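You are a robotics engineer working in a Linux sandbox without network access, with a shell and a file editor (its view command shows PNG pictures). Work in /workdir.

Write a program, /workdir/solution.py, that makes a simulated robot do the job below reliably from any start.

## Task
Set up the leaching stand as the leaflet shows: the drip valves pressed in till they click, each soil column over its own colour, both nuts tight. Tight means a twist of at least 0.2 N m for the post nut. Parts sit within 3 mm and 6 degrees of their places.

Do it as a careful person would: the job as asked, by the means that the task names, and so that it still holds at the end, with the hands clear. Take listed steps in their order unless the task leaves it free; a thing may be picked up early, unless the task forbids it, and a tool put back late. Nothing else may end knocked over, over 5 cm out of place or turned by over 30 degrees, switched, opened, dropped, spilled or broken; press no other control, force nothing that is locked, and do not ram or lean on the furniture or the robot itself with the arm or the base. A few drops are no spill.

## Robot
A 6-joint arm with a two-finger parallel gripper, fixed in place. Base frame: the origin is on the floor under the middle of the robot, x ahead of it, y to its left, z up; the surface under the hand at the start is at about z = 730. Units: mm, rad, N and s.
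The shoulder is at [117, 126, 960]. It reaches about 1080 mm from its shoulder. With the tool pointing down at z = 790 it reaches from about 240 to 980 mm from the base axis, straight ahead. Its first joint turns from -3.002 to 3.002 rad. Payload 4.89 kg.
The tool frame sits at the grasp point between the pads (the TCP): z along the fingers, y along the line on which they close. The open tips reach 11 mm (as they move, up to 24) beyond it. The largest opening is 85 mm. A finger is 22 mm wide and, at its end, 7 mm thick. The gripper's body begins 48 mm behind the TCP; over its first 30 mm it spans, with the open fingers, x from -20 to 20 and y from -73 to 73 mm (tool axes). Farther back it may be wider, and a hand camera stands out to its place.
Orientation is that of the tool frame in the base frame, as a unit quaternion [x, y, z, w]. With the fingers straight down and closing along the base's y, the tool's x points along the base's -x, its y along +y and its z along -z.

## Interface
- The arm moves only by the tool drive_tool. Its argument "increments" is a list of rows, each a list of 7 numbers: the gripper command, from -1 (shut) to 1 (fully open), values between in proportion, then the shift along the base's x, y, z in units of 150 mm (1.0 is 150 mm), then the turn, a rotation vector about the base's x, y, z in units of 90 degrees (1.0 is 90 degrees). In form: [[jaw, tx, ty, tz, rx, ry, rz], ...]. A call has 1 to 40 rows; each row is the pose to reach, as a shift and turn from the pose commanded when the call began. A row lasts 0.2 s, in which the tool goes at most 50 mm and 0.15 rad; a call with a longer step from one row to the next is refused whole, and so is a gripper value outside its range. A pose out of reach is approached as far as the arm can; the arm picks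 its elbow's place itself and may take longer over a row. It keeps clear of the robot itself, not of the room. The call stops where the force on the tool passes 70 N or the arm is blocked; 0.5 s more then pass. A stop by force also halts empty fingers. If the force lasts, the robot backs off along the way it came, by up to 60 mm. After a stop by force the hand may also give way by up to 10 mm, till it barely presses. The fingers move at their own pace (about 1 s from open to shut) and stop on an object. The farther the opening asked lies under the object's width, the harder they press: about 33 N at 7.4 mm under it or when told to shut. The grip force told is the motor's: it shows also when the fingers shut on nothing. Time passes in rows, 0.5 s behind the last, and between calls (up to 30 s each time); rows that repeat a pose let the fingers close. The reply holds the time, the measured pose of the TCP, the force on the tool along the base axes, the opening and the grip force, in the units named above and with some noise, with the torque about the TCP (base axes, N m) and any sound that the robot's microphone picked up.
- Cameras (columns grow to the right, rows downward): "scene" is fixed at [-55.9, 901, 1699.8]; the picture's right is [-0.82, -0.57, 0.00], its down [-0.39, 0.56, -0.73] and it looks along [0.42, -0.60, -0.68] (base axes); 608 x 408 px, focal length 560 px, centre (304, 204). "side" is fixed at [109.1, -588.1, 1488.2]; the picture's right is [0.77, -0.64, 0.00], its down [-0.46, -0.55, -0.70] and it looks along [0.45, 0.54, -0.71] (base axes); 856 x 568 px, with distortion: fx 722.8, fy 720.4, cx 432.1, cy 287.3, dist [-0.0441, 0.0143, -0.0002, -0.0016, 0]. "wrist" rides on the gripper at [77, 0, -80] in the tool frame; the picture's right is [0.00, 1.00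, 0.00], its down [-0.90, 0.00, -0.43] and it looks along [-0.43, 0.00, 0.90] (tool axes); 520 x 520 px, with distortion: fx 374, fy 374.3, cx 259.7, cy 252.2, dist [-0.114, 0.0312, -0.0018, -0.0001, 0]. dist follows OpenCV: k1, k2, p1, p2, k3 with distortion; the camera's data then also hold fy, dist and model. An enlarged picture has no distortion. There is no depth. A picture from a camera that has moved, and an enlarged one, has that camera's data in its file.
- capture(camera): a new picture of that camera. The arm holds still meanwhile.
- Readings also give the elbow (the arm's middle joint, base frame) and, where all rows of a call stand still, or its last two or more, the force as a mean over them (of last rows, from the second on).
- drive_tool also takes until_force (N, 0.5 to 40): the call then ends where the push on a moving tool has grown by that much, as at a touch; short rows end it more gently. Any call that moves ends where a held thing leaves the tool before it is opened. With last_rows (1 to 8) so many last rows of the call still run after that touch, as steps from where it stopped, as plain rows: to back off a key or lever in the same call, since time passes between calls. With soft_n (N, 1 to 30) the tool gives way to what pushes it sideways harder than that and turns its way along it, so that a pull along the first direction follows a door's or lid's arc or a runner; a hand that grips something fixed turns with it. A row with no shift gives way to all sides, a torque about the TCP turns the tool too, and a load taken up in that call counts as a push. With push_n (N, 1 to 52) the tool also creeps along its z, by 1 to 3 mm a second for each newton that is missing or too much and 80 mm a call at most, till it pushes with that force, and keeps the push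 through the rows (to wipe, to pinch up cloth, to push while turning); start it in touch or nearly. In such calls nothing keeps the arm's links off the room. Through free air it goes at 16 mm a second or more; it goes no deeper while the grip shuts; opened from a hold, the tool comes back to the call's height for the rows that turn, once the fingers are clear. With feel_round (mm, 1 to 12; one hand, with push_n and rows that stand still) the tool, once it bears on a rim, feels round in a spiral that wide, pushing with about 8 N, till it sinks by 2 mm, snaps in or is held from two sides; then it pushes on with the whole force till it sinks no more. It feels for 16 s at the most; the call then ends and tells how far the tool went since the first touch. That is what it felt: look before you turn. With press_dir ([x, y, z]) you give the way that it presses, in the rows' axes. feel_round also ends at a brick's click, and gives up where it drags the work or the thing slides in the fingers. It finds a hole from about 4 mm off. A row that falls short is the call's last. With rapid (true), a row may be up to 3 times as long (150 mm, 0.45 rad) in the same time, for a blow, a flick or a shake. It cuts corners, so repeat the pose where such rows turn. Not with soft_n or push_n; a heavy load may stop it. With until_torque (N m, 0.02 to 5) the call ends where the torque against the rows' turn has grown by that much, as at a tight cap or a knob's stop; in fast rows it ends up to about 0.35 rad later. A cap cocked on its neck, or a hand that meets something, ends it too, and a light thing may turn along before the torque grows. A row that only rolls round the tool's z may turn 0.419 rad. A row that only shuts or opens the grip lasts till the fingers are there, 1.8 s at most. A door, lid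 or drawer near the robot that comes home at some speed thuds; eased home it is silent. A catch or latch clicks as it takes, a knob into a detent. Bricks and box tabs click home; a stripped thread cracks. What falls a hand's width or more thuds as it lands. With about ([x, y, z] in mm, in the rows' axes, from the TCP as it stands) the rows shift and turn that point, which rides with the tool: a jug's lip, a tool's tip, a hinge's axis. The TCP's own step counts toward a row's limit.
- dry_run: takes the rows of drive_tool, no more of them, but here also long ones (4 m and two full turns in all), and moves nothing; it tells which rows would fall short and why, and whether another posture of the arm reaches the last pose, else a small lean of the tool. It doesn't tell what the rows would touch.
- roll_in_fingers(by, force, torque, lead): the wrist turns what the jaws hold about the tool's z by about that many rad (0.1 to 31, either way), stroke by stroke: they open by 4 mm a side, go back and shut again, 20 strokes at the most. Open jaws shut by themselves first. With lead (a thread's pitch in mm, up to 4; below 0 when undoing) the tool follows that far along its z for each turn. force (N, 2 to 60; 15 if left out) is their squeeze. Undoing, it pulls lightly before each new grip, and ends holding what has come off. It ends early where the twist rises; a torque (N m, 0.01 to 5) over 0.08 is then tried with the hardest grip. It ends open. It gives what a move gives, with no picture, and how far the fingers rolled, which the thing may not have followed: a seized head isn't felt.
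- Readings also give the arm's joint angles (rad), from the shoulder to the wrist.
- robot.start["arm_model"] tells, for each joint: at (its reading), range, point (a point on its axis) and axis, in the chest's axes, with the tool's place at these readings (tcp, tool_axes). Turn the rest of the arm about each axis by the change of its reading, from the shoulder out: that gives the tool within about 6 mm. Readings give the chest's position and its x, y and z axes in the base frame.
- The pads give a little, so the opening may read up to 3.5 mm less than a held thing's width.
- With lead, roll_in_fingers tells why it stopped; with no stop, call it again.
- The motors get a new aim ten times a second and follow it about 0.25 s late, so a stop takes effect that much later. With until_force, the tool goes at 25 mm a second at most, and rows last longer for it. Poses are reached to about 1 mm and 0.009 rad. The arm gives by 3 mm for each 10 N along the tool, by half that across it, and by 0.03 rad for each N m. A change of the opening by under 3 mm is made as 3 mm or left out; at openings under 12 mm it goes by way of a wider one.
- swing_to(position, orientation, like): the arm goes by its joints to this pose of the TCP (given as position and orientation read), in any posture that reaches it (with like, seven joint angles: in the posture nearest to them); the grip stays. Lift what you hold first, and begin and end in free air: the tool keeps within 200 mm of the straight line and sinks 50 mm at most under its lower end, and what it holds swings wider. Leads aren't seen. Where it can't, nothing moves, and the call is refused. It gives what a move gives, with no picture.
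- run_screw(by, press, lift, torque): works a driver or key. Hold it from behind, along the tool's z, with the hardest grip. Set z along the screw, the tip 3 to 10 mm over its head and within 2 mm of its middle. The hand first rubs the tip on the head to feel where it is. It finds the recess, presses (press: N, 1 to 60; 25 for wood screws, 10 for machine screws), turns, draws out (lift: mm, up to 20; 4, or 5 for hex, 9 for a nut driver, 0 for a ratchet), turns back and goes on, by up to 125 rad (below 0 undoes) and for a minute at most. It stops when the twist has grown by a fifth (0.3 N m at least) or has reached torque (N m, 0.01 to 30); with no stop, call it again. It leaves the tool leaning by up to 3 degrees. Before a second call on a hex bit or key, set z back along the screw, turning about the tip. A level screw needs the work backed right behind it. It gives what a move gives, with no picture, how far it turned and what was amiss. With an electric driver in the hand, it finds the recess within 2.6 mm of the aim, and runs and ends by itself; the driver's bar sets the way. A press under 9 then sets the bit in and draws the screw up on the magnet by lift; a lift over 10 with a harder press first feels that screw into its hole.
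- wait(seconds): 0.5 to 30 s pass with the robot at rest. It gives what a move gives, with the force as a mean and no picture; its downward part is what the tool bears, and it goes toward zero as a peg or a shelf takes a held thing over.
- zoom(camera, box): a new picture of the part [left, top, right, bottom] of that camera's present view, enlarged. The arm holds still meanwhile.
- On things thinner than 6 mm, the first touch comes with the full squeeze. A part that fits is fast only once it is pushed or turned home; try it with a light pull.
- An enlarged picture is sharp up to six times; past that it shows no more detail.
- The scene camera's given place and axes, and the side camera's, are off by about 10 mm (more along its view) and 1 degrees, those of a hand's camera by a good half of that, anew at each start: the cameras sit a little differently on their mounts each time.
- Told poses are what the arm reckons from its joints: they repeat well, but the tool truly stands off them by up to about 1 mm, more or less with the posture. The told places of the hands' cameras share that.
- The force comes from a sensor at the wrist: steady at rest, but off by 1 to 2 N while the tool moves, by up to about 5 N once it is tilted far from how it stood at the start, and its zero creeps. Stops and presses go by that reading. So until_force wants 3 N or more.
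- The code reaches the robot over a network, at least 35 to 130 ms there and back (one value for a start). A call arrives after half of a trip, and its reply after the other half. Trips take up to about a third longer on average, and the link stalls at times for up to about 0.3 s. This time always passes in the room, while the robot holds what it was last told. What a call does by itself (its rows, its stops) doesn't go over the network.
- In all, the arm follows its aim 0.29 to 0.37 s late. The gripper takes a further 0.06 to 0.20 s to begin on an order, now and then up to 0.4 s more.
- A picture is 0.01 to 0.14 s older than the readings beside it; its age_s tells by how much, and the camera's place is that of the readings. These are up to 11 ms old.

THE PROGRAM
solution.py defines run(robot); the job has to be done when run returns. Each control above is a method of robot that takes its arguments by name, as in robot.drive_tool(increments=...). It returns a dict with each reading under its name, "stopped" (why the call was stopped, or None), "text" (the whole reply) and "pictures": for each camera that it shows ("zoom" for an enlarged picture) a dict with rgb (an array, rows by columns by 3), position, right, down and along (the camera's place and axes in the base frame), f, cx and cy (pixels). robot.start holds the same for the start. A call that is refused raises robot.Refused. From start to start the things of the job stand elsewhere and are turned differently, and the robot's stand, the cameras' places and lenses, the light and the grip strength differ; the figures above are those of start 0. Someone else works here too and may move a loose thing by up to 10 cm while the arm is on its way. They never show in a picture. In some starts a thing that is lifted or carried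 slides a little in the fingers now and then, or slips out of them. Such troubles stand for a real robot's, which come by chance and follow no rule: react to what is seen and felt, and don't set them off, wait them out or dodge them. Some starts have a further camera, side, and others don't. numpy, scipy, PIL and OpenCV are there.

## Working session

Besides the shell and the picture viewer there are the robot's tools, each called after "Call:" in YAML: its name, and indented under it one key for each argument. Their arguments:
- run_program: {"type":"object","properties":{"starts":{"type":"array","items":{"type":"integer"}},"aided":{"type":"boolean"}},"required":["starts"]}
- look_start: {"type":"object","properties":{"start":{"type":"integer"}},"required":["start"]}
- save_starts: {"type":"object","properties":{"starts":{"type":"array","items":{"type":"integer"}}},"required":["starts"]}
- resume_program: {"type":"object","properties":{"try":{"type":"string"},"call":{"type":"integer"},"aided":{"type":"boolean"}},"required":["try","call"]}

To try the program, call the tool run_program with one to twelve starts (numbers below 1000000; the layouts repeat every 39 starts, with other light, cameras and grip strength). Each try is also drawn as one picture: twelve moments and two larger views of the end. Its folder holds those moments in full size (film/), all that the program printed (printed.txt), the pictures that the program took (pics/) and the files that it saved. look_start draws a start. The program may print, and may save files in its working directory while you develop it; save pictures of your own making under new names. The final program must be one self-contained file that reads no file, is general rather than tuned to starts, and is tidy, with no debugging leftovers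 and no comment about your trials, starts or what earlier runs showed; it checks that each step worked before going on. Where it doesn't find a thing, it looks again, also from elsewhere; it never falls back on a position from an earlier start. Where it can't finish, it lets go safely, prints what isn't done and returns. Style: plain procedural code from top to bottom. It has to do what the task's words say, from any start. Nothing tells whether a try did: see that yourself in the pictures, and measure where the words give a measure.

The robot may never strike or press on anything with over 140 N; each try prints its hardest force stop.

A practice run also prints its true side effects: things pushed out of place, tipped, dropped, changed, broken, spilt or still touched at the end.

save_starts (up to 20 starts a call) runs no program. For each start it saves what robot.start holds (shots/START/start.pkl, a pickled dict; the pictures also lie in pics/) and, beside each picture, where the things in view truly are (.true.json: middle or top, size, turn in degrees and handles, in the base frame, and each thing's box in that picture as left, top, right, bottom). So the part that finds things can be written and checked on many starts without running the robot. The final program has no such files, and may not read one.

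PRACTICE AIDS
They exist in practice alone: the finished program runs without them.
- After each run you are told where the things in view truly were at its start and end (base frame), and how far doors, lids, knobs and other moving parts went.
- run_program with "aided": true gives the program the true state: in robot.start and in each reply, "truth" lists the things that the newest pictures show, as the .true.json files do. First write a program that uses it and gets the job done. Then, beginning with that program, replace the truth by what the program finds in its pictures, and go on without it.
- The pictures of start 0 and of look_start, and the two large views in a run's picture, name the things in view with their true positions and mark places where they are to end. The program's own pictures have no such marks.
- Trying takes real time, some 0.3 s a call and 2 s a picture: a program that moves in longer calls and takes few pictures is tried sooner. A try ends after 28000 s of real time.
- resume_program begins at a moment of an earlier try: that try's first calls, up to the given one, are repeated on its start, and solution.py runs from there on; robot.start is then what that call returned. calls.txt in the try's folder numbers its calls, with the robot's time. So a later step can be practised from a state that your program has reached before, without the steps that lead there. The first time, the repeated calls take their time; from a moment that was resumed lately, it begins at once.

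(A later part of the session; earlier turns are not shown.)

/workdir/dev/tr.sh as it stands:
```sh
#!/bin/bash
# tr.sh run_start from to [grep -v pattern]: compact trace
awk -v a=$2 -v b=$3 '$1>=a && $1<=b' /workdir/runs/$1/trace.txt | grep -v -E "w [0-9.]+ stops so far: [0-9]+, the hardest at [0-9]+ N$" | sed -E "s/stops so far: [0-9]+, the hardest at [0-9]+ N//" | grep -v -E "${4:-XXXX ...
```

```bash
cd /workdir; dev/tr.sh 033_start55 114 330 | cut -c1-170 | head -90; dev/tr.sh 033_start55 540 580 | cut -c1-170; dev/tr.sh 033_start81 110 116 | grep vial | cut -c1-170;  dev/tr.sh 033_start81 258 400 | grep -E "new|confirm" | cut -c1-170
```

```text
115 new <guide bar [577.9 518.8 750.4] ax[0 -2 100] m0.63 s0.63 T[.1 -.8 -.4]>
115 new <valve bar [590.6 449.9 750.3] ax[0 0 100] m0.62 s0.62 T[.4 .1 .7]>
115 new <cup [591.2 -343.9 746.4] ax[0 -100 -1] m0.60 s0.60 T[.8 -.1 1.6]>
115 new <valve [484.3 -268.9 746.7] ax[-37 93 -1] m0.58 s0.58>
115 new <cup [487.1 -88.9 756.5] ax[0 0 100] m0.56 s0.56 T[-.1 -.1 1.5]>
115 new <cup [587.5 -153.2 756.9] ax[0 0 100] m0.53 s0.53 T[.5 .2 1.1]>
115 new <cup [499.6 -328.6 748.8] ax[0 0 100] m0.52 s0.52 T[.4 -.4 1.2]>
115 new <valve [641.4 -241. 746.1] ax[77 -64 1] m0.51 s0.52>
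115 new <valve [667.9 -188.4 746.8] ax[-52 -85 -4] m0.47 s0.47>
115 new <column [460.6 -200.3 779.2] ax[0 0 100] m0.44 s0.44 T[.4 -.7 -.2]>
115 new <column [701.6 -327.7 771.] ax[0 0 100] m0.44 s0.44 T[.4 -.3 1.]>
115 new <valve [716.3 -159.6 745.8] ax[1 -100 -1] m0.44 s0.47 T[-.3 -.4 2.2]>
115 new <nut [595.1 -237.9 744.5] ax[0 0 100] m0.55 s0.55>
115 new <nut [522.7 -235.3 744.9] ax[0 0 100] m0.50 s0.50>
115 new <vial [521.4 344.5 764.3] ax[0 0 100] m0.42 s0.42 T[.6 -.5 .7]>
115 new <vial [598.8 272.8 743.2] ax[13 -99 -2] m0.42 s0.46 T[.2 -.8 .8]>
115 new <column [757.1 -116.3 771.4] ax[0 0 100] m0.40 s0.40 T[-.1 -.7 .6]>
115 new <vial [692.8 374.1 764.2] ax[0 0 100] m0.40 s0.40 T[.2 -.1 .8]>
115 new <vial [748.6 274.3 756.] ax[0 0 100] m0.37 s0.37 T[.4 -.3 2.]>
115 new <column [734.1 -218.8 779.3] ax[0 0 100] m0.37 s0.37 T[-.1 -.2 -.3]>
115 missing {} cpu 180
115 fit_one vial
121 confirm <vial [693.4 374.2 765.6] ax[0 0 100] m0.53 s0.53 T[-.4 -.2 -.6]>
121 pick vial {c0.2 p[693.4 374.2 790.8] tilt0 o48}
131 pick -> True
133 . [582.4 120.7 896.1] F [-.2 .8 -.4] w .0 heard: thud | stopped in row 8: the held thing left the tool; the commanded pose is now the measured one
133 TRAVEL FAILED [582.4 120.7 896.1] [554.4 94.1 792.3] .3442181582392429
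134 search_near [582.3 121. 897.5]
146 new <vial [591.5 273. 747.6] ax[14 -98 -13] m0.38 s0.38 T[7.5 -1. -3.6]>
146 new <vial [669.3 231.9 743.3] ax[18 98 3] m0.47 s0.53 T[-.3 .1 1.7]>
146 missing {} cpu 1
146 fit_one vial
152 confirm <vial [521.9 344.4 765.] ax[0 0 100] m0.53 s0.53 T[.1 -.4 0]>
152 pick vial {c0.2 p[521.9 344.4 790.2] tilt0 o48}
162 pick -> True
166 load d [-.3 0 -1.2] rot .7 s0.61 T[-.7 -.1 1.2]
166 insert {c0.2 p[553.2 93.6 790.7] tilt0 o44}
171 load d [0 0 0] rot .0 s0.59 T[-.6 -.4 .7]
177 load d [.2 0 .1] rot .1 s0.56 T[-.6 -.1 1.5]
177 insert -> True
180 finish_seat vial -27.5
187 seat vial -27.5 [0 -.4 -1.5] tilt .6 s0.56 T[-.1 -.3 1.]
187 fit_one vial
193 confirm <vial [749. 274.4 757.6] ax[0 0 100] m0.56 s0.56 T[0 -.4 .4]>
193 pick vial {c0.2 p[750 274.4 782.8] tilt0 o48}
203 pick -> True
207 load d [.3 0 .3] rot .0 s0.56 T[.9 .1 -.3]
207 insert {c0.2 p[609.5 87.2 792.3] tilt0 o44}
212 load d [.1 0 0] rot .3 s0.59 T[.8 0 .7]
218 load d [-.4 0 0] rot -.8 s0.56 T[.1 -.4 .5]
218 insert -> True
221 finish_seat vial 27.5
228 seat vial 27.5 [.3 .7 -1.5] tilt .9 s0.56 T[0 -1.1 1.]
228 fit_one vial
235 confirm <vial [669.4 232. 744.8] ax[19 98 -2] m0.57 s0.57 T[-.4 0 .2]>
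235 pick vial {c1.9 p[674.4 257.8 758.9] tilt45 o48}
248 pick -> True
252 load d [.3 0 .3] rot .0 s0.63 T[.3 -.3 -.3]
252 insert {c1.1 p[514.9 99.1 792.8] tilt44 o44}
253 . [515. 98.7 839.8] F [2.5 .9 2.7] w .0 stopped in row 14: the held thing left the tool; the commanded pose is now the measured one
253 SETTLE FAILED [514.9 99.1 812.8] [515. 98.7 839.8]
253 insert -> False
254 search_near [514.6 98.6 860.5]
267 confirm LOST <vial [591.5 273. 747.6] ax[14 -98 -13] m0.38 s0.38 T[7.5 -1. -3.6]>
267 new <vial [598.7 272.1 744.5] ax[11 -99 1] m0.45 s0.45 T[.3 -.1 -.5]>
267 new <vial [499.3 100.4 765.1] ax[0 0 100] m0.43 s0.43 T[.7 -.4 .9]>
267 missing {} cpu 1
267 fit_one vial
273 confirm <vial [499.7 100.5 765.3] ax[0 0 100] m0.56 s0.56 T[.3 -.5 .7]>
273 pick vial {c0.3 p[501.5 98.4 786.6] tilt15 o48}
283 pick -> True
287 load d [.1 0 .1] rot -.0 s0.57 T[-.8 -.5 0]
287 insert {c0.2 p[660.7 78.1 787.9] tilt14 o44}
292 load d [-.2 0 -.2] rot .2 s0.58 T[-.1 0 -.5]
294 . [661.2 78.4 787.] F [-1.1 .3 .5] w 29.2 stop
295 load d [.1 0 .1] rot .0 s0.56 T[-.6 .1 .4]
295 insert -> True
298 finish_seat vial 82.5
306 seat vial 82.5 [-.1 -.3 -1.5] tilt 1.0 s0.52 T[.2 .1 1.]
306 fit_one vial
312 confirm <vial [599.4 272.6 744.4] ax[11 -99 -2] m0.58 s0.58 T[-.4 -.6 -.4]>
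312 pick vial {c0.7 p[602. 249.6 757.8] tilt31 o48}
323 pick -> True
328 load d [0 0 -.1] rot .9 s0.65 T[-.3 -.1 -.5]
328 insert {c2.7 p[495.4 88.1 789.4] tilt59 o37}
541 . [558.5 362.1 765.5] F [.1 1. .4] w 19.2 stop
543 . [558.5 362.1 765.5] F [.3 1.2 .5] w 19.2 stop
543 lower short 12.9 [558.3 362. 752.6]
546 shift_aside -> True
546 fit_one valve
553 confirm <valve [560.7 360.6 749.9] ax[37 93 0] m0.31 s0.31>
553 pick valve {c1.7 p[565.8 373.3 769.2] tilt30 o38}
559 fit valve d [0 1.8 0] rot [0 0 -.8] s0.21
562 search_near [552.8 341.1 750]
575 new <valve [558.5 362.4 746.4] ax[21 98 3] m0.62 s0.62>
575 missing {} cpu 0
575 pick -> False
575 fit_one valve
115 new <vial [650.9 218.7 765.1] ax[0 0 100] m0.57 s0.57 T[-.9 1.3 -.1]>
115 new <vial [702.9 220.1 765.7] ax[0 0 100] m0.51 s0.51 T[-.9 .9 -.7]>
115 new <vial [577.3 181. 764.9] ax[0 0 100] m0.50 s0.50 T[-1.3 1. .1]>
115 new <vial [957.7 -653.9 755.5] ax[91 18 38] m0.28 s0.49>
115 fit_one vial
379 new <vial [458.8 199.6 742.9] ax[-100 -9 -1] m0.41 s0.47 T[-.8 .4 1.1]>
386 confirm <vial [458.6 199.1 744.6] ax[-100 -8 -2] m0.58 s0.58 T[-.6 .9 -.6]>
```

```bash
cd /workdir; cat src/*.py > solution.py; python -m py_compile solution.py && python -c "import solution; print(solution.run)"; wc solution.py; grep -n "truth\|open(\|pickle\|dbg\|trace(" solution.py | head -20; cat dev/mk.sh
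```

```text
<function run at 0x7fc3872aa200>
 1814 12274 90984 solution.py
#!/bin/bash
# mk.sh [extra python line]: solution.py with the development trace
cd /workdir; cat src/*.py dev/dbg.py > solution.py; echo "$1" >> solution.py; python -c "
import os;os.chdir('/tmp');exec(open('/workdir/solution.py').read())"
```

Call:
run_program:
  starts: [26,27,28,29,30,31,32,33,34,35]
  aided: false

```text
start 26: the program ran to its end; ended at 2802 s after 1310 calls; force stops 0; side effects: none; picture: runs/034_start26/film.png
truly, at the start (base frame, mm): leaching stand middle [642.0, 141.0, 807.0], turned 10.0 degrees; collecting vial middle [527.0, 331.0, 765.0], turned -95.0 degrees; collecting vial middle [699.0, 359.0, 765.0], turned 40.0 degrees; collecting vial middle [754.0, 398.0, 765.0], turned -156.0 degrees; collecting vial middle [809.0, 282.0, 745.0], turned -1.0 degrees; valve bar middle [659.0, 458.0, 751.0], turned -1.0 degrees; guide bar middle [660.0, 528.0, 750.0], turned -1.0 degrees; red soil column middle [729.0, -165.0, 779.0], turned -133.0 degrees; reservoir cup middle [680.0, -112.0, 758.0], turned -90.0 degrees; yellow soil column middle [808.0, -41.0, 742.0], turned -59.0 degrees; reservoir cup middle [680.0, -171.0, 758.0], turned -90.0 degrees; green soil column middle [726.0, -297.0, 779.0], turned -87.0 degrees; reservoir cup middle [680.0, -229.0, 758.0], turned -90.0 degrees; blue soil column middle [615.0, -330.0, 772.0], turned -155.0 degrees; reservoir cup middle [521.0, -146.0, 758.0], turned -13.0 degrees; drip valve middle [524.0, -259.0, 748.0], turned 52.0 degrees
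truly, at the end (base frame, mm): leaching stand middle [642.0, 140.0, 807.0], turned 10.0 degrees; collecting vial middle [614.0, 135.0, 766.0], turned -66.0 degrees; collecting vial middle [669.0, 144.0, 766.0], turned 48.0 degrees; collecting vial middle [560.0, 127.0, 766.0], turned -120.0 degrees; collecting vial middle [723.0, 154.0, 766.0], turned -104.0 degrees; valve bar middle [642.0, 140.0, 808.0], turned -170.0 degrees; guide bar middle [642.0, 140.0, 869.0], turned -170.0 degrees; red soil column middle [560.0, 126.0, 873.0], turned -73.0 degrees; reservoir cup middle [724.0, 154.0, 925.0], turned -30.0 degrees; yellow soil column middle [615.0, 135.0, 873.0], turned -73.0 degrees; reservoir cup middle [615.0, 136.0, 925.0], turned 10.0 degrees; green soil column middle [669.0, 144.0, 873.0], turned 163.0 degrees; reservoir cup middle [561.0, 126.0, 925.0], turned 10.0 degrees; blue soil column middle [724.0, 154.0, 873.0], turned 85.0 degrees; reservoir cup middle [669.0, 144.0, 925.0], turned 47.0 degrees; drip valve middle [669.0, 144.0, 819.0], turned -114.0 degrees
The stand is set up.

start 27: the program ran to its end; ended at 2852 s after 1303 calls; force stops 0; side effects: none; picture: runs/034_start27/film.png
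truly, at the start (base frame, mm): leaching stand middle [559.0, 32.0, 807.0], turned -33.0 degrees; collecting vial middle [531.0, 187.0, 745.0], turned -14.0 degrees; collecting vial middle [489.0, 250.0, 765.0], turned -11.0 degrees; collecting vial middle [692.0, 265.0, 765.0], turned 105.0 degrees; collecting vial middle [627.0, 252.0, 765.0], turned 175.0 degrees; valve bar middle [557.0, 363.0, 751.0], turned -7.0 degrees; guide bar middle [565.0, 433.0, 750.0], turned -7.0 degrees; red soil column middle [607.0, -167.0, 779.0], turned 174.0 degrees; reservoir cup middle [356.0, -369.0, 748.0], turned 90.0 degrees; yellow soil column middle [659.0, -124.0, 772.0], turned 100.0 degrees; reservoir cup middle [530.0, -155.0, 758.0], turned 27.0 degrees; green soil column middle [708.0, -264.0, 772.0], turned 15.0 degrees; reservoir cup middle [586.0, -320.0, 758.0], turned -111.0 degrees; blue soil column middle [757.0, -345.0, 742.0], turned 91.0 degrees; reservoir cup middle [581.0, -413.0, 748.0], turned 175.0 degrees; drip valve middle [534.0, -206.0, 748.0], turned 64.0 degrees
truly, at the end (base frame, mm): leaching stand middle [559.0, 32.0, 807.0], turned -33.0 degrees; collecting vial middle [489.0, 77.0, 766.0], turned -34.0 degrees; collecting vial middle [536.0, 48.0, 766.0], turned 66.0 degrees; collecting vial middle [582.0, 18.0, 766.0], turned -158.0 degrees; collecting vial middle [628.0, -13.0, 766.0], turned -57.0 degrees; valve bar middle [559.0, 32.0, 808.0], turned 147.0 degrees; guide bar middle [559.0, 32.0, 870.0], turned 147.0 degrees; red soil column middle [490.0, 77.0, 873.0], turned 141.0 degrees; reservoir cup middle [629.0, -13.0, 925.0], turned 24.0 degrees; yellow soil column middle [536.0, 48.0, 873.0], turned 27.0 degrees;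 reservoir cup middle [536.0, 47.0, 925.0], turned 154.0 degrees; green soil column middle [583.0, 17.0, 873.0], turned 152.0 degrees; reservoir cup middle [489.0, 77.0, 925.0], turned -144.0 degrees; blue soil column middle [629.0, -13.0, 873.0], turned 152.0 degrees; reservoir cup middle [583.0, 17.0, 925.0], turned 58.0 degrees; drip valve middle [536.0, 47.0, 819.0], turned -29.0 degrees
The stand is set up.

start 28: the program ran to its end; ended at 2641 s after 1300 calls; force stops 1, the hardest at 70 N; side effects: none; picture: runs/034_start28/film.png
truly, at the start (base frame, mm): leaching stand middle [712.0, -59.0, 807.0], turned 16.0 degrees; collecting vial middle [594.0, 185.0, 745.0], turned 171.0 degrees; collecting vial middle [593.0, 273.0, 765.0], turned -164.0 degrees; collecting vial middle [719.0, 209.0, 765.0], turned 58.0 degrees; collecting vial middle [802.0, 273.0, 765.0], turned 98.0 degrees; valve bar middle [681.0, 360.0, 751.0], turned -6.0 degrees; guide bar middle [710.0, 418.0, 750.0], turned -9.0 degrees; red soil column middle [543.0, -424.0, 772.0], turned 110.0 degrees; reservoir cup middle [613.0, -345.0, 758.0], turned -56.0 degrees; yellow soil column middle [803.0, -188.0, 779.0], turned -87.0 degrees; reservoir cup middle [698.0, -219.0, 758.0], turned 15.0 degrees; green soil column middle [787.0, -412.0, 779.0], turned 61.0 degrees; reservoir cup middle [726.0, -302.0, 758.0], turned 13.0 degrees; blue soil column middle [679.0, -402.0, 779.0], turned 103.0 degrees; reservoir cup middle [600.0, -464.0, 747.0], turned 0.0 degrees; drip valve middle [860.0, -166.0, 740.0], turned -4.0 degrees
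truly, at the end (base frame, mm): leaching stand middle [712.0, -59.0, 807.0], turned 16.0 degrees; collecting vial middle [792.0, -36.0, 766.0], turned -164.0 degrees; collecting vial middle [738.0, -52.0, 766.0], turned 179.0 degrees; collecting vial middle [633.0, -82.0, 766.0], turned 58.0 degrees; collecting vial middle [686.0, -67.0, 766.0], turned 85.0 degrees; valve bar middle [712.0, -59.0, 808.0], turned -164.0 degrees; guide bar middle [712.0, -59.0, 870.0], turned 16.0 degrees; red soil column middle [633.0, -81.0, 873.0], turned 132.0 degrees; reservoir cup middle [686.0, -67.0, 925.0], turned 153.0 degrees; yellow soil column middle [685.0, -66.0, 873.0], turned -55.0 degrees; reservoir cup middle [633.0, -81.0, 925.0], turned 41.0 degrees; green soil column middle [738.0, -52.0, 873.0], turned 87.0 degrees; reservoir cup middle [739.0, -52.0, 925.0], turned -141.0 degrees; blue soil column middle [791.0, -37.0, 873.0], turned 130.0 degrees; reservoir cup middle [791.0, -37.0, 925.0], turned -106.0 degrees; drip valve middle [792.0, -36.0, 819.0], turned 102.0 degrees
The stand is set up.

start 29: the program ran to its end; ended at 1211 s after 698 calls; force stops 0; side effects: none; picture: runs/034_start29/film.png
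truly, at the start (base frame, mm): leaching stand middle [735.0, 51.0, 807.0], turned -161.0 degrees; collecting vial middle [711.0, 341.0, 765.0], turned 153.0 degrees; collecting vial middle [792.0, 335.0, 765.0], turned -171.0 degrees; collecting vial middle [855.0, 283.0, 765.0], turned -106.0 degrees; collecting vial middle [852.0, 329.0, 765.0], turned -96.0 degrees; valve bar middle [901.0, 398.0, 745.0], turned -15.0 degrees; guide bar middle [764.0, 496.0, 750.0], turned -6.0 degrees; red soil column middle [951.0, -188.0, 742.0], turned 90.0 degrees; reservoir cup middle [770.0, -119.0, 758.0], turned -102.0 degrees; yellow soil column middle [864.0, -311.0, 779.0], turned 70.0 degrees; reservoir cup middle [780.0, -171.0, 758.0], turned -90.0 degrees; green soil column middle [659.0, -291.0, 779.0], turned -115.0 degrees; reservoir cup middle [780.0, -229.0, 758.0], turned -90.0 degrees; blue soil column middle [890.0, -124.0, 779.0], turned 53.0 degrees; reservoir cup middle [780.0, -287.0, 758.0], turned -90.0 degrees; drip valve middle [896.0, -244.0, 748.0], turned -22.0 degrees
truly, at the end (base frame, mm): leaching stand middle [735.0, 51.0, 807.0], turned -161.0 degrees; collecting vial middle [762.0, 60.0, 766.0], turned -169.0 degrees; collecting vial middle [657.0, 25.0, 766.0], turned -133.0 degrees; collecting vial middle [709.0, 42.0, 766.0], turned -18.0 degrees; collecting vial middle [813.0, 76.0, 766.0], turned 123.0 degrees; valve bar middle [951.0, 406.0, 744.0], turned -17.0 degrees; guide bar middle [765.0, 497.0, 750.0], turned -5.0 degrees; red soil column middle [951.0, -188.0, 742.0], turned 90.0 degrees; reservoir cup middle [770.0, -119.0, 758.0], turned -102.0 degrees; yellow soil column middle [864.0, -311.0, 779.0], turned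 70.0 degrees; reservoir cup middle [780.0, -171.0, 758.0], turned -90.0 degrees; green soil column middle [659.0, -291.0, 779.0], turned -115.0 degrees; reservoir cup middle [780.0, -229.0, 758.0], turned -90.0 degrees; blue soil column middle [890.0, -124.0, 779.0], turned 53.0 degrees; reservoir cup middle [780.0, -287.0, 758.0], turned -90.0 degrees; drip valve middle [896.0, -244.0, 748.0], turned -22.0 degrees
Stopped: a valve bar couldn't be fitted. Not fitted: valve bar, valve, valve, valve, valve, guide bar, nut, nut, column, column, column, column, cup, cup, cup, cup.

start 30: the program ran to its end; ended at 2930 s after 1372 calls; force stops 0; side effects: none; picture: runs/034_start30/film.png
truly, at the start (base frame, mm): leaching stand middle [591.0, 95.0, 807.0], turned -93.0 degrees; collecting vial middle [441.0, 383.0, 765.0], turned 134.0 degrees; collecting vial middle [522.0, 360.0, 765.0], turned 111.0 degrees; collecting vial middle [600.0, 385.0, 765.0], turned -163.0 degrees; collecting vial middle [600.0, 279.0, 745.0], turned 175.0 degrees; valve bar middle [575.0, 456.0, 751.0], turned -1.0 degrees; guide bar middle [576.0, 526.0, 750.0], turned -1.0 degrees; red soil column middle [758.0, -142.0, 772.0], turned -144.0 degrees; reservoir cup middle [659.0, -111.0, 758.0], turned -118.0 degrees; yellow soil column middle [670.0, -223.0, 779.0], turned 103.0 degrees; reservoir cup middle [550.0, -200.0, 758.0], turned -9.0 degrees; green soil column middle [586.0, -138.0, 779.0], turned 143.0 degrees; reservoir cup middle [461.0, -313.0, 758.0], turned -70.0 degrees; blue soil column middle [655.0, -178.0, 779.0], turned -73.0 degrees; reservoir cup middle [528.0, -337.0, 749.0], turned 114.0 degrees; drip valve middle [463.0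, -119.0, 748.0], turned -75.0 degrees
truly, at the end (base frame, mm): leaching stand middle [590.0, 95.0, 807.0], turned -93.0 degrees; collecting vial middle [591.0, 122.0, 766.0], turned 101.0 degrees; collecting vial middle [589.0, 67.0, 766.0], turned 77.0 degrees; collecting vial middle [585.0, 13.0, 766.0], turned -97.0 degrees; collecting vial middle [595.0, 177.0, 766.0], turned -2.0 degrees; valve bar middle [590.0, 95.0, 808.0], turned 87.0 degrees; guide bar middle [590.0, 94.0, 870.0], turned 87.0 degrees; red soil column middle [594.0, 177.0, 873.0], turned -106.0 degrees; reservoir cup middle [593.0, 177.0, 925.0], turned -111.0 degrees; yellow soil column middle [591.0, 122.0, 873.0], turned 121.0 degrees; reservoir cup middle [591.0, 122.0, 925.0], turned -41.0 degrees; green soil column middle [588.0, 67.0, 873.0], turned -41.0 degrees; reservoir cup middle [586.0, 12.0, 925.0], turned -59.0 degrees; blue soil column middle [586.0, 12.0, 873.0], turned -36.0 degrees; reservoir cup middle [588.0, 67.0, 925.0], turned -148.0 degrees; drip valve middle [591.0, 122.0, 819.0], turned 162.0 degrees
The stand is set up.

start 31: the program ran to its end; ended at 2318 s after 1204 calls; force stops 1, the hardest at 70 N; side effects: none; picture: runs/034_start31/film.png
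truly, at the start (base frame, mm): leaching stand middle [686.0, 2.0, 807.0], turned -158.0 degrees; collecting vial middle [621.0, 314.0, 765.0], turned 62.0 degrees; collecting vial middle [543.0, 251.0, 765.0], turned -175.0 degrees; collecting vial middle [727.0, 293.0, 765.0], turned -92.0 degrees; collecting vial middle [739.0, 207.0, 744.0], turned -179.0 degrees; valve bar middle [695.0, 382.0, 751.0], turned -2.0 degrees; guide bar middle [698.0, 451.0, 750.0], turned -2.0 degrees; red soil column middle [860.0, -164.0, 772.0], turned -75.0 degrees; reservoir cup middle [517.0, -170.0, 748.0], turned -94.0 degrees; yellow soil column middle [772.0, -262.0, 779.0], turned -90.0 degrees; reservoir cup middle [570.0, -297.0, 758.0], turned 139.0 degrees; green soil column middle [810.0, -333.0, 779.0], turned -90.0 degrees; reservoir cup middle [730.0, -279.0, 758.0], turned -90.0 degrees; blue soil column middle [799.0, -122.0, 772.0], turned 56.0 degrees; reservoir cup middle [753.0, -364.0, 758.0], turned -102.0 degrees; drip valve middle [598.0, -361.0, 748.0], turned 47.0 degrees
truly, at the end (base frame, mm): leaching stand middle [686.0, 3.0, 807.0], turned -158.0 degrees; collecting vial middle [712.0, 13.0, 766.0], turned -153.0 degrees; collecting vial middle [763.0, 34.0, 766.0], turned 46.0 degrees; collecting vial middle [660.0, -8.0, 766.0], turned 99.0 degrees; collecting vial middle [610.0, -29.0, 766.0], turned -58.0 degrees; valve bar middle [686.0, 3.0, 808.0], turned 22.0 degrees; guide bar middle [686.0, 3.0, 870.0], turned 22.0 degrees; red soil column middle [762.0, 34.0, 873.0], turned -53.0 degrees; reservoir cup middle [609.0, -28.0, 925.0], turned 80.0 degrees; yellow soil column middle [712.0, 13.0, 873.0], turned -58.0 degrees;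 reservoir cup middle [763.0, 34.0, 925.0], turned 10.0 degrees; green soil column middle [660.0, -7.0, 873.0], turned -57.0 degrees; reservoir cup middle [711.0, 13.0, 925.0], turned -37.0 degrees; blue soil column middle [610.0, -28.0, 873.0], turned 88.0 degrees; reservoir cup middle [661.0, -7.0, 925.0], turned 129.0 degrees; drip valve middle [762.0, 34.0, 819.0], turned -83.0 degrees
The stand is set up.

start 32: the program ran to its end; ended at 2240 s after 1144 calls; force stops 0; side effects: none; picture: runs/034_start32/film.png
truly, at the start (base frame, mm): leaching stand middle [616.0, -8.0, 807.0], turned -21.0 degrees; collecting vial middle [562.0, 283.0, 765.0], turned 123.0 degrees; collecting vial middle [574.0, 219.0, 765.0], turned 94.0 degrees; collecting vial middle [663.0, 209.0, 765.0], turned 128.0 degrees; collecting vial middle [748.0, 261.0, 765.0], turned -141.0 degrees; valve bar middle [602.0, 340.0, 751.0], turned 2.0 degrees; guide bar middle [599.0, 410.0, 750.0], turned 2.0 degrees; red soil column middle [753.0, -310.0, 772.0], turned 14.0 degrees; reservoir cup middle [644.0, -192.0, 758.0], turned 73.0 degrees; yellow soil column middle [719.0, -189.0, 779.0], turned -172.0 degrees; reservoir cup middle [599.0, -348.0, 758.0], turned -96.0 degrees; green soil column middle [678.0, -378.0, 779.0], turned -149.0 degrees; reservoir cup middle [743.0, -367.0, 758.0], turned -47.0 degrees; blue soil column middle [480.0, -236.0, 779.0], turned -81.0 degrees; reservoir cup middle [498.0, -396.0, 758.0], turned 70.0 degrees; drip valve middle [672.0, -330.0, 748.0], turned -111.0 degrees
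truly, at the end (base frame, mm): leaching stand middle [616.0, -8.0, 807.0], turned -21.0 degrees; collecting vial middle [693.0, -38.0, 766.0], turned -49.0 degrees; collecting vial middle [539.0, 22.0, 766.0], turned 54.0 degrees; collecting vial middle [591.0, 2.0, 766.0], turned 88.0 degrees; collecting vial middle [642.0, -18.0, 766.0], turned -173.0 degrees; valve bar middle [616.0, -8.0, 808.0], turned -21.0 degrees; guide bar middle [617.0, -8.0, 870.0], turned -21.0 degrees; red soil column middle [539.0, 22.0, 873.0], turned -147.0 degrees; reservoir cup middle [539.0, 22.0, 925.0], turned 133.0 degrees; yellow soil column middle [591.0, 2.0, 873.0], turned 57.0 degrees; reservoir cup middle [694.0, -39.0, 925.0], turned -67.0 degrees; green soil column middle [642.0, -18.0, 873.0], turned 80.0 degrees; reservoir cup middle [591.0, 2.0, 925.0], turned -28.0 degrees; blue soil column middle [694.0, -38.0, 873.0], turned 119.0 degrees; reservoir cup middle [642.0, -18.0, 925.0], turned 129.0 degrees; drip valve middle [539.0, 21.0, 819.0], turned -126.0 degrees
The stand is set up.

start 33: the program ran to its end; ended at 2468 s after 1180 calls; force stops 0; side effects: none; picture: runs/034_start33/film.png
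truly, at the start (base frame, mm): leaching stand middle [623.0, 0.0, 807.0], turned -50.0 degrees; collecting vial middle [685.0, 213.0, 765.0], turned 90.0 degrees; collecting vial middle [610.0, 280.0, 765.0], turned -107.0 degrees; collecting vial middle [677.0, 266.0, 765.0], turned 161.0 degrees; collecting vial middle [780.0, 271.0, 765.0], turned -26.0 degrees; valve bar middle [626.0, 343.0, 751.0], turned 4.0 degrees; guide bar middle [621.0, 412.0, 750.0], turned 4.0 degrees; red soil column middle [792.0, -345.0, 779.0], turned 70.0 degrees; reservoir cup middle [508.0, -198.0, 758.0], turned -141.0 degrees; yellow soil column middle [717.0, -187.0, 779.0], turned 142.0 degrees; reservoir cup middle [699.0, -308.0, 758.0], turned 50.0 degrees; green soil column middle [794.0, -397.0, 779.0], turned 158.0 degrees; reservoir cup middle [843.0, -280.0, 747.0], turned -90.0 degrees; blue soil column middle [591.0, -401.0, 779.0], turned -99.0 degrees; reservoir cup middle [574.0, -207.0, 758.0], turned -164.0 degrees; drip valve middle [536.0, -412.0, 748.0], turned -45.0 degrees
truly, at the end (base frame, mm): leaching stand middle [623.0, 0.0, 807.0], turned -50.0 degrees; collecting vial middle [676.0, -64.0, 766.0], turned -160.0 degrees; collecting vial middle [570.0, 63.0, 766.0], turned -178.0 degrees; collecting vial middle [640.0, -22.0, 766.0], turned -159.0 degrees; collecting vial middle [605.0, 21.0, 766.0], turned 113.0 degrees; valve bar middle [623.0, -1.0, 808.0], turned 130.0 degrees; guide bar middle [623.0, 0.0, 869.0], turned 130.0 degrees; red soil column middle [570.0, 62.0, 873.0], turned -179.0 degrees; reservoir cup middle [606.0, 20.0, 925.0], turned 0.0 degrees; yellow soil column middle [605.0, 21.0, 873.0], turned -58.0 degrees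; reservoir cup middle [641.0, -22.0, 925.0], turned 10.0 degrees; green soil column middle [641.0, -22.0, 873.0], turned 118.0 degrees; reservoir cup middle [676.0, -64.0, 925.0], turned -15.0 degrees; blue soil column middle [676.0, -64.0, 873.0], turned 31.0 degrees; reservoir cup middle [570.0, 63.0, 925.0], turned -24.0 degrees; drip valve middle [570.0, 62.0, 819.0], turned -43.0 degrees
The stand is set up.

start 34: the program ran to its end; ended at 3511 s after 1808 calls; force stops 0; side effects: none; picture: runs/034_start34/film.png
truly, at the start (base frame, mm): leaching stand middle [678.0, 148.0, 807.0], turned 143.0 degrees; collecting vial middle [586.0, 399.0, 765.0], turned 78.0 degrees; collecting vial middle [650.0, 340.0, 765.0], turned -133.0 degrees; collecting vial middle [655.0, 402.0, 765.0], turned 125.0 degrees; collecting vial middle [789.0, 378.0, 765.0], turned 180.0 degrees; valve bar middle [689.0, 473.0, 751.0], turned 7.0 degrees; guide bar middle [681.0, 543.0, 750.0], turned 7.0 degrees; red soil column middle [826.0, -276.0, 772.0], turned 11.0 degrees; reservoir cup middle [542.0, -22.0, 750.0], turned -64.0 degrees; yellow soil column middle [647.0, -141.0, 779.0], turned -142.0 degrees; reservoir cup middle [691.0, -45.0, 758.0], turned -15.0 degrees; green soil column middle [597.0, -264.0, 779.0], turned 114.0 degrees; reservoir cup middle [721.0, -142.0, 758.0], turned 70.0 degrees; blue soil column middle [688.0, -328.0, 742.0], turned 180.0 degrees; reservoir cup middle [603.0, 2.0, 747.0], turned 175.0 degrees; drip valve middle [766.0, -31.0, 748.0], turned -167.0 degrees
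truly, at the end (base frame, mm): leaching stand middle [676.0, 146.0, 807.0], turned 142.0 degrees; collecting vial middle [741.0, 96.0, 766.0], turned -163.0 degrees; collecting vial middle [611.0, 196.0, 766.0], turned 170.0 degrees; collecting vial middle [697.0, 129.0, 766.0], turned -22.0 degrees; collecting vial middle [654.0, 163.0, 766.0], turned 93.0 degrees; valve bar middle [675.0, 147.0, 808.0], turned 142.0 degrees; guide bar middle [675.0, 147.0, 870.0], turned -38.0 degrees; red soil column middle [741.0, 96.0, 873.0], turned 175.0 degrees; reservoir cup middle [654.0, 163.0, 925.0], turned -82.0 degrees; yellow soil column middle [697.0, 130.0, 873.0], turned -168.0 degrees; reservoir cup middle [741.0, 97.0, 925.0], turned -34.0 degrees; green soil column middle [654.0, 164.0, 873.0], turned 94.0 degrees; reservoir cup middle [697.0, 129.0, 925.0], turned 54.0 degrees; blue soil column middle [610.0, 197.0, 873.0], turned 167.0 degrees; reservoir cup middle [610.0, 197.0, 925.0], turned -3.0 degrees; drip valve middle [741.0, 97.0, 819.0], turned 98.0 degrees
The stand is set up.

start 35: the program ran to its end; ended at 2890 s after 1320 calls; force stops 0; side effects: none; picture: runs/034_start35/film.png
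truly, at the start (base frame, mm): leaching stand middle [742.0, -11.0, 807.0], turned 164.0 degrees; collecting vial middle [640.0, 237.0, 765.0], turned -26.0 degrees; collecting vial middle [740.0, 281.0, 765.0], turned 63.0 degrees; collecting vial middle [817.0, 271.0, 765.0], turned 169.0 degrees; collecting vial middle [830.0, 180.0, 745.0], turned 174.0 degrees; valve bar middle [744.0, 360.0, 751.0], turned -2.0 degrees; guide bar middle [747.0, 430.0, 750.0], turned -2.0 degrees; red soil column middle [663.0, -476.0, 742.0], turned -173.0 degrees; reservoir cup middle [942.0, -244.0, 747.0], turned 92.0 degrees; yellow soil column middle [826.0, -183.0, 779.0], turned -90.0 degrees; reservoir cup middle [760.0, -207.0, 758.0], turned 57.0 degrees; green soil column middle [757.0, -367.0, 750.0], turned 108.0 degrees; reservoir cup middle [629.0, -204.0, 758.0], turned -133.0 degrees; blue soil column middle [809.0, -266.0, 750.0], turned 60.0 degrees; reservoir cup middle [797.0, -464.0, 748.0], turned 3.0 degrees; drip valve middle [662.0, -398.0, 748.0], turned -19.0 degrees
truly, at the end (base frame, mm): leaching stand middle [742.0, -11.0, 807.0], turned 164.0 degrees; collecting vial middle [769.0, -19.0, 766.0], turned -23.0 degrees; collecting vial middle [716.0, -4.0, 766.0], turned 69.0 degrees; collecting vial middle [662.0, 11.0, 766.0], turned 174.0 degrees; collecting vial middle [822.0, -33.0, 766.0], turned 155.0 degrees; valve bar middle [742.0, -11.0, 808.0], turned -16.0 degrees; guide bar middle [743.0, -11.0, 870.0], turned 164.0 degrees; red soil column middle [821.0, -33.0, 873.0], turned -120.0 degrees; reservoir cup middle [663.0, 11.0, 925.0], turned -40.0 degrees; yellow soil column middle [769.0, -19.0, 873.0], turned -6.0 degrees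; reservoir cup middle [717.0, -4.0, 925.0], turned -19.0 degrees; green soil column middle [716.0, -4.0, 873.0], turned 71.0 degrees; reservoir cup middle [821.0, -34.0, 925.0], turned 151.0 degrees; blue soil column middle [662.0, 11.0, 873.0], turned 75.0 degrees; reservoir cup middle [768.0, -19.0, 925.0], turned 62.0 degrees; drip valve middle [821.0, -34.0, 819.0], turned -163.0 degrees
The stand is set up.
```

View /workdir/runs/034_start29/film.png

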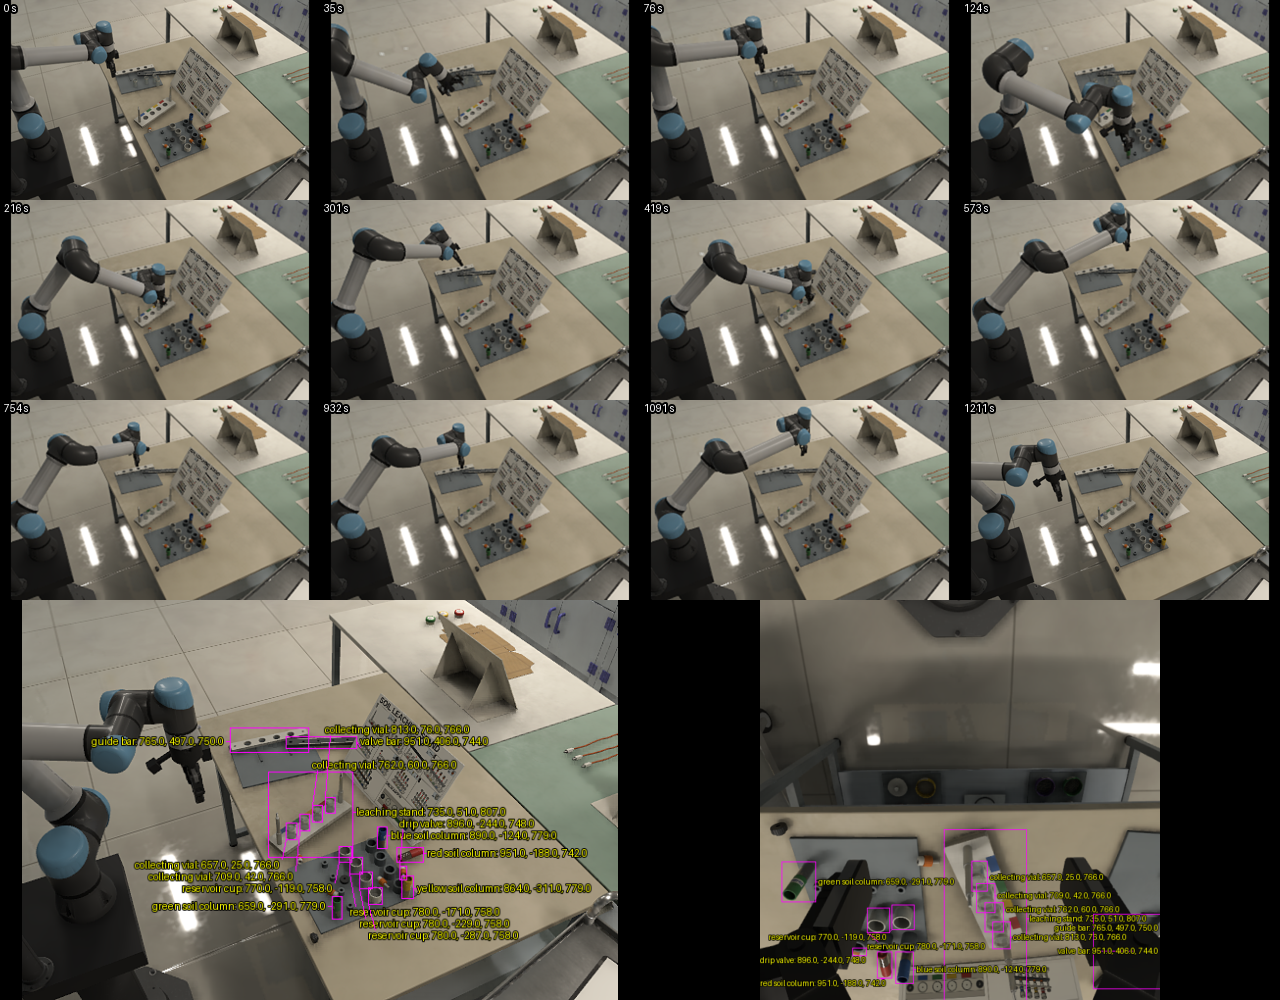

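View /workdir/runs/034_start34/film.png

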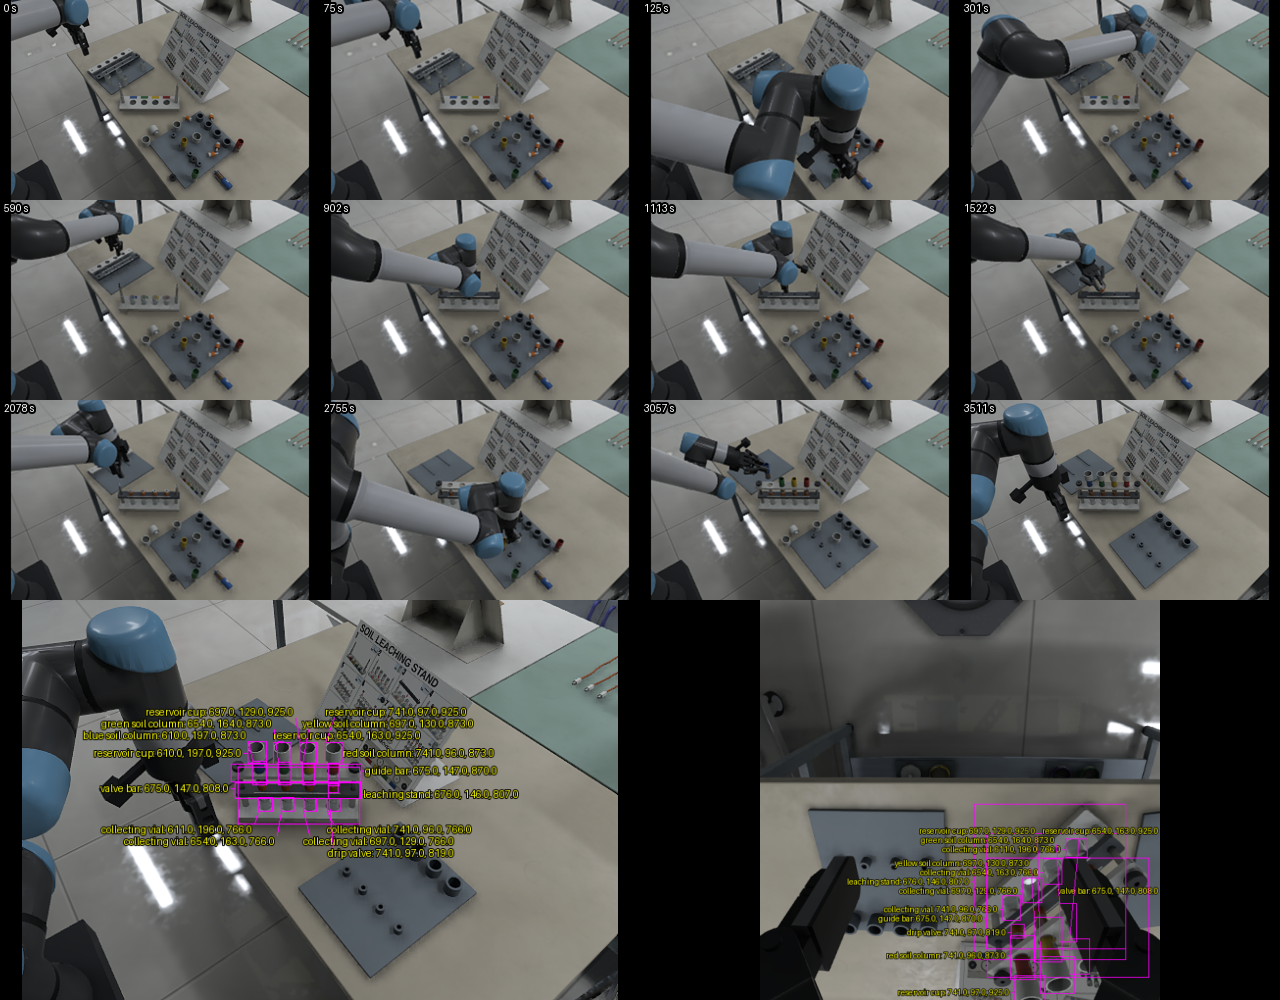

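```bash
cd /workdir; cp solution.py dev/solution_034.py; ls runs/034_start29 runs/034_start29/film; ls runs/034_start29/pics | wc -l; cat runs/034_start29/printed.txt; tail -60 runs/034_start29/calls.txt | cut -c1-200
```

```text
runs/034_start29:
calls.txt
film
film.png
pics
printed.txt
solution.py

runs/034_start29/film:
00_0s.png
01_35s.png
02_76s.png
03_124s.png
04_216s.png
05_301s.png
06_419s.png
07_573s.png
08_754s.png
09_932s.png
10_1091s.png
11_1211s.png
334
Stopped: a valve bar couldn't be fitted. Not fitted: valve bar, valve, valve, valve, valve, guide bar, nut, nut, column, column, column, column, cup, cup, cup, cup.
639 1100.2 s zoom
640 1102.0 s drive_tool
641 1103.1 s drive_tool
642 1103.2 s zoom
643 1108.4 s drive_tool
644 1109.5 s drive_tool
645 1109.6 s zoom
646 1114.3 s drive_tool
647 1117.6 s drive_tool
648 1118.8 s drive_tool
649 1120.0 s drive_tool
650 1121.1 s drive_tool
651 1126.3 s drive_tool
652 1128.5 s drive_tool
653 1133.0 s drive_tool
654 1134.0 s drive_tool
655 1136.2 s drive_tool
656 1138.0 s drive_tool
657 1143.2 s drive_tool
658 1144.9 s drive_tool
659 1146.1 s drive_tool
660 1146.2 s zoom
661 1147.7 s drive_tool
662 1148.9 s drive_tool
663 1149.0 s zoom
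664 1150.9 s drive_tool
665 1152.1 s drive_tool
666 1152.1 s zoom
667 1153.9 s drive_tool
668 1155.0 s drive_tool
669 1155.1 s zoom
670 1156.9 s drive_tool
671 1158.0 s drive_tool
672 1158.1 s zoom
673 1163.3 s drive_tool
674 1164.5 s drive_tool
675 1164.6 s zoom
676 1171.8 s drive_tool
677 1172.7 s drive_tool
678 1176.1 s drive_tool
679 1181.2 s drive_tool
680 1183.2 s drive_tool
681 1187.8 s drive_tool
682 1188.7 s drive_tool
683 1191.0 s drive_tool
684 1192.8 s drive_tool
685 1194.9 s drive_tool
686 1196.1 s drive_tool
687 1196.2 s zoom
688 1197.7 s drive_tool
689 1198.9 s drive_tool
690 1198.9 s zoom
691 1200.7 s drive_tool
692 1201.8 s drive_tool
693 1201.9 s zoom
694 1203.9 s drive_tool
695 1205.1 s drive_tool
696 1205.2 s zoom
697 1206.5 s drive_tool
698 1210.9 s drive_tool
```

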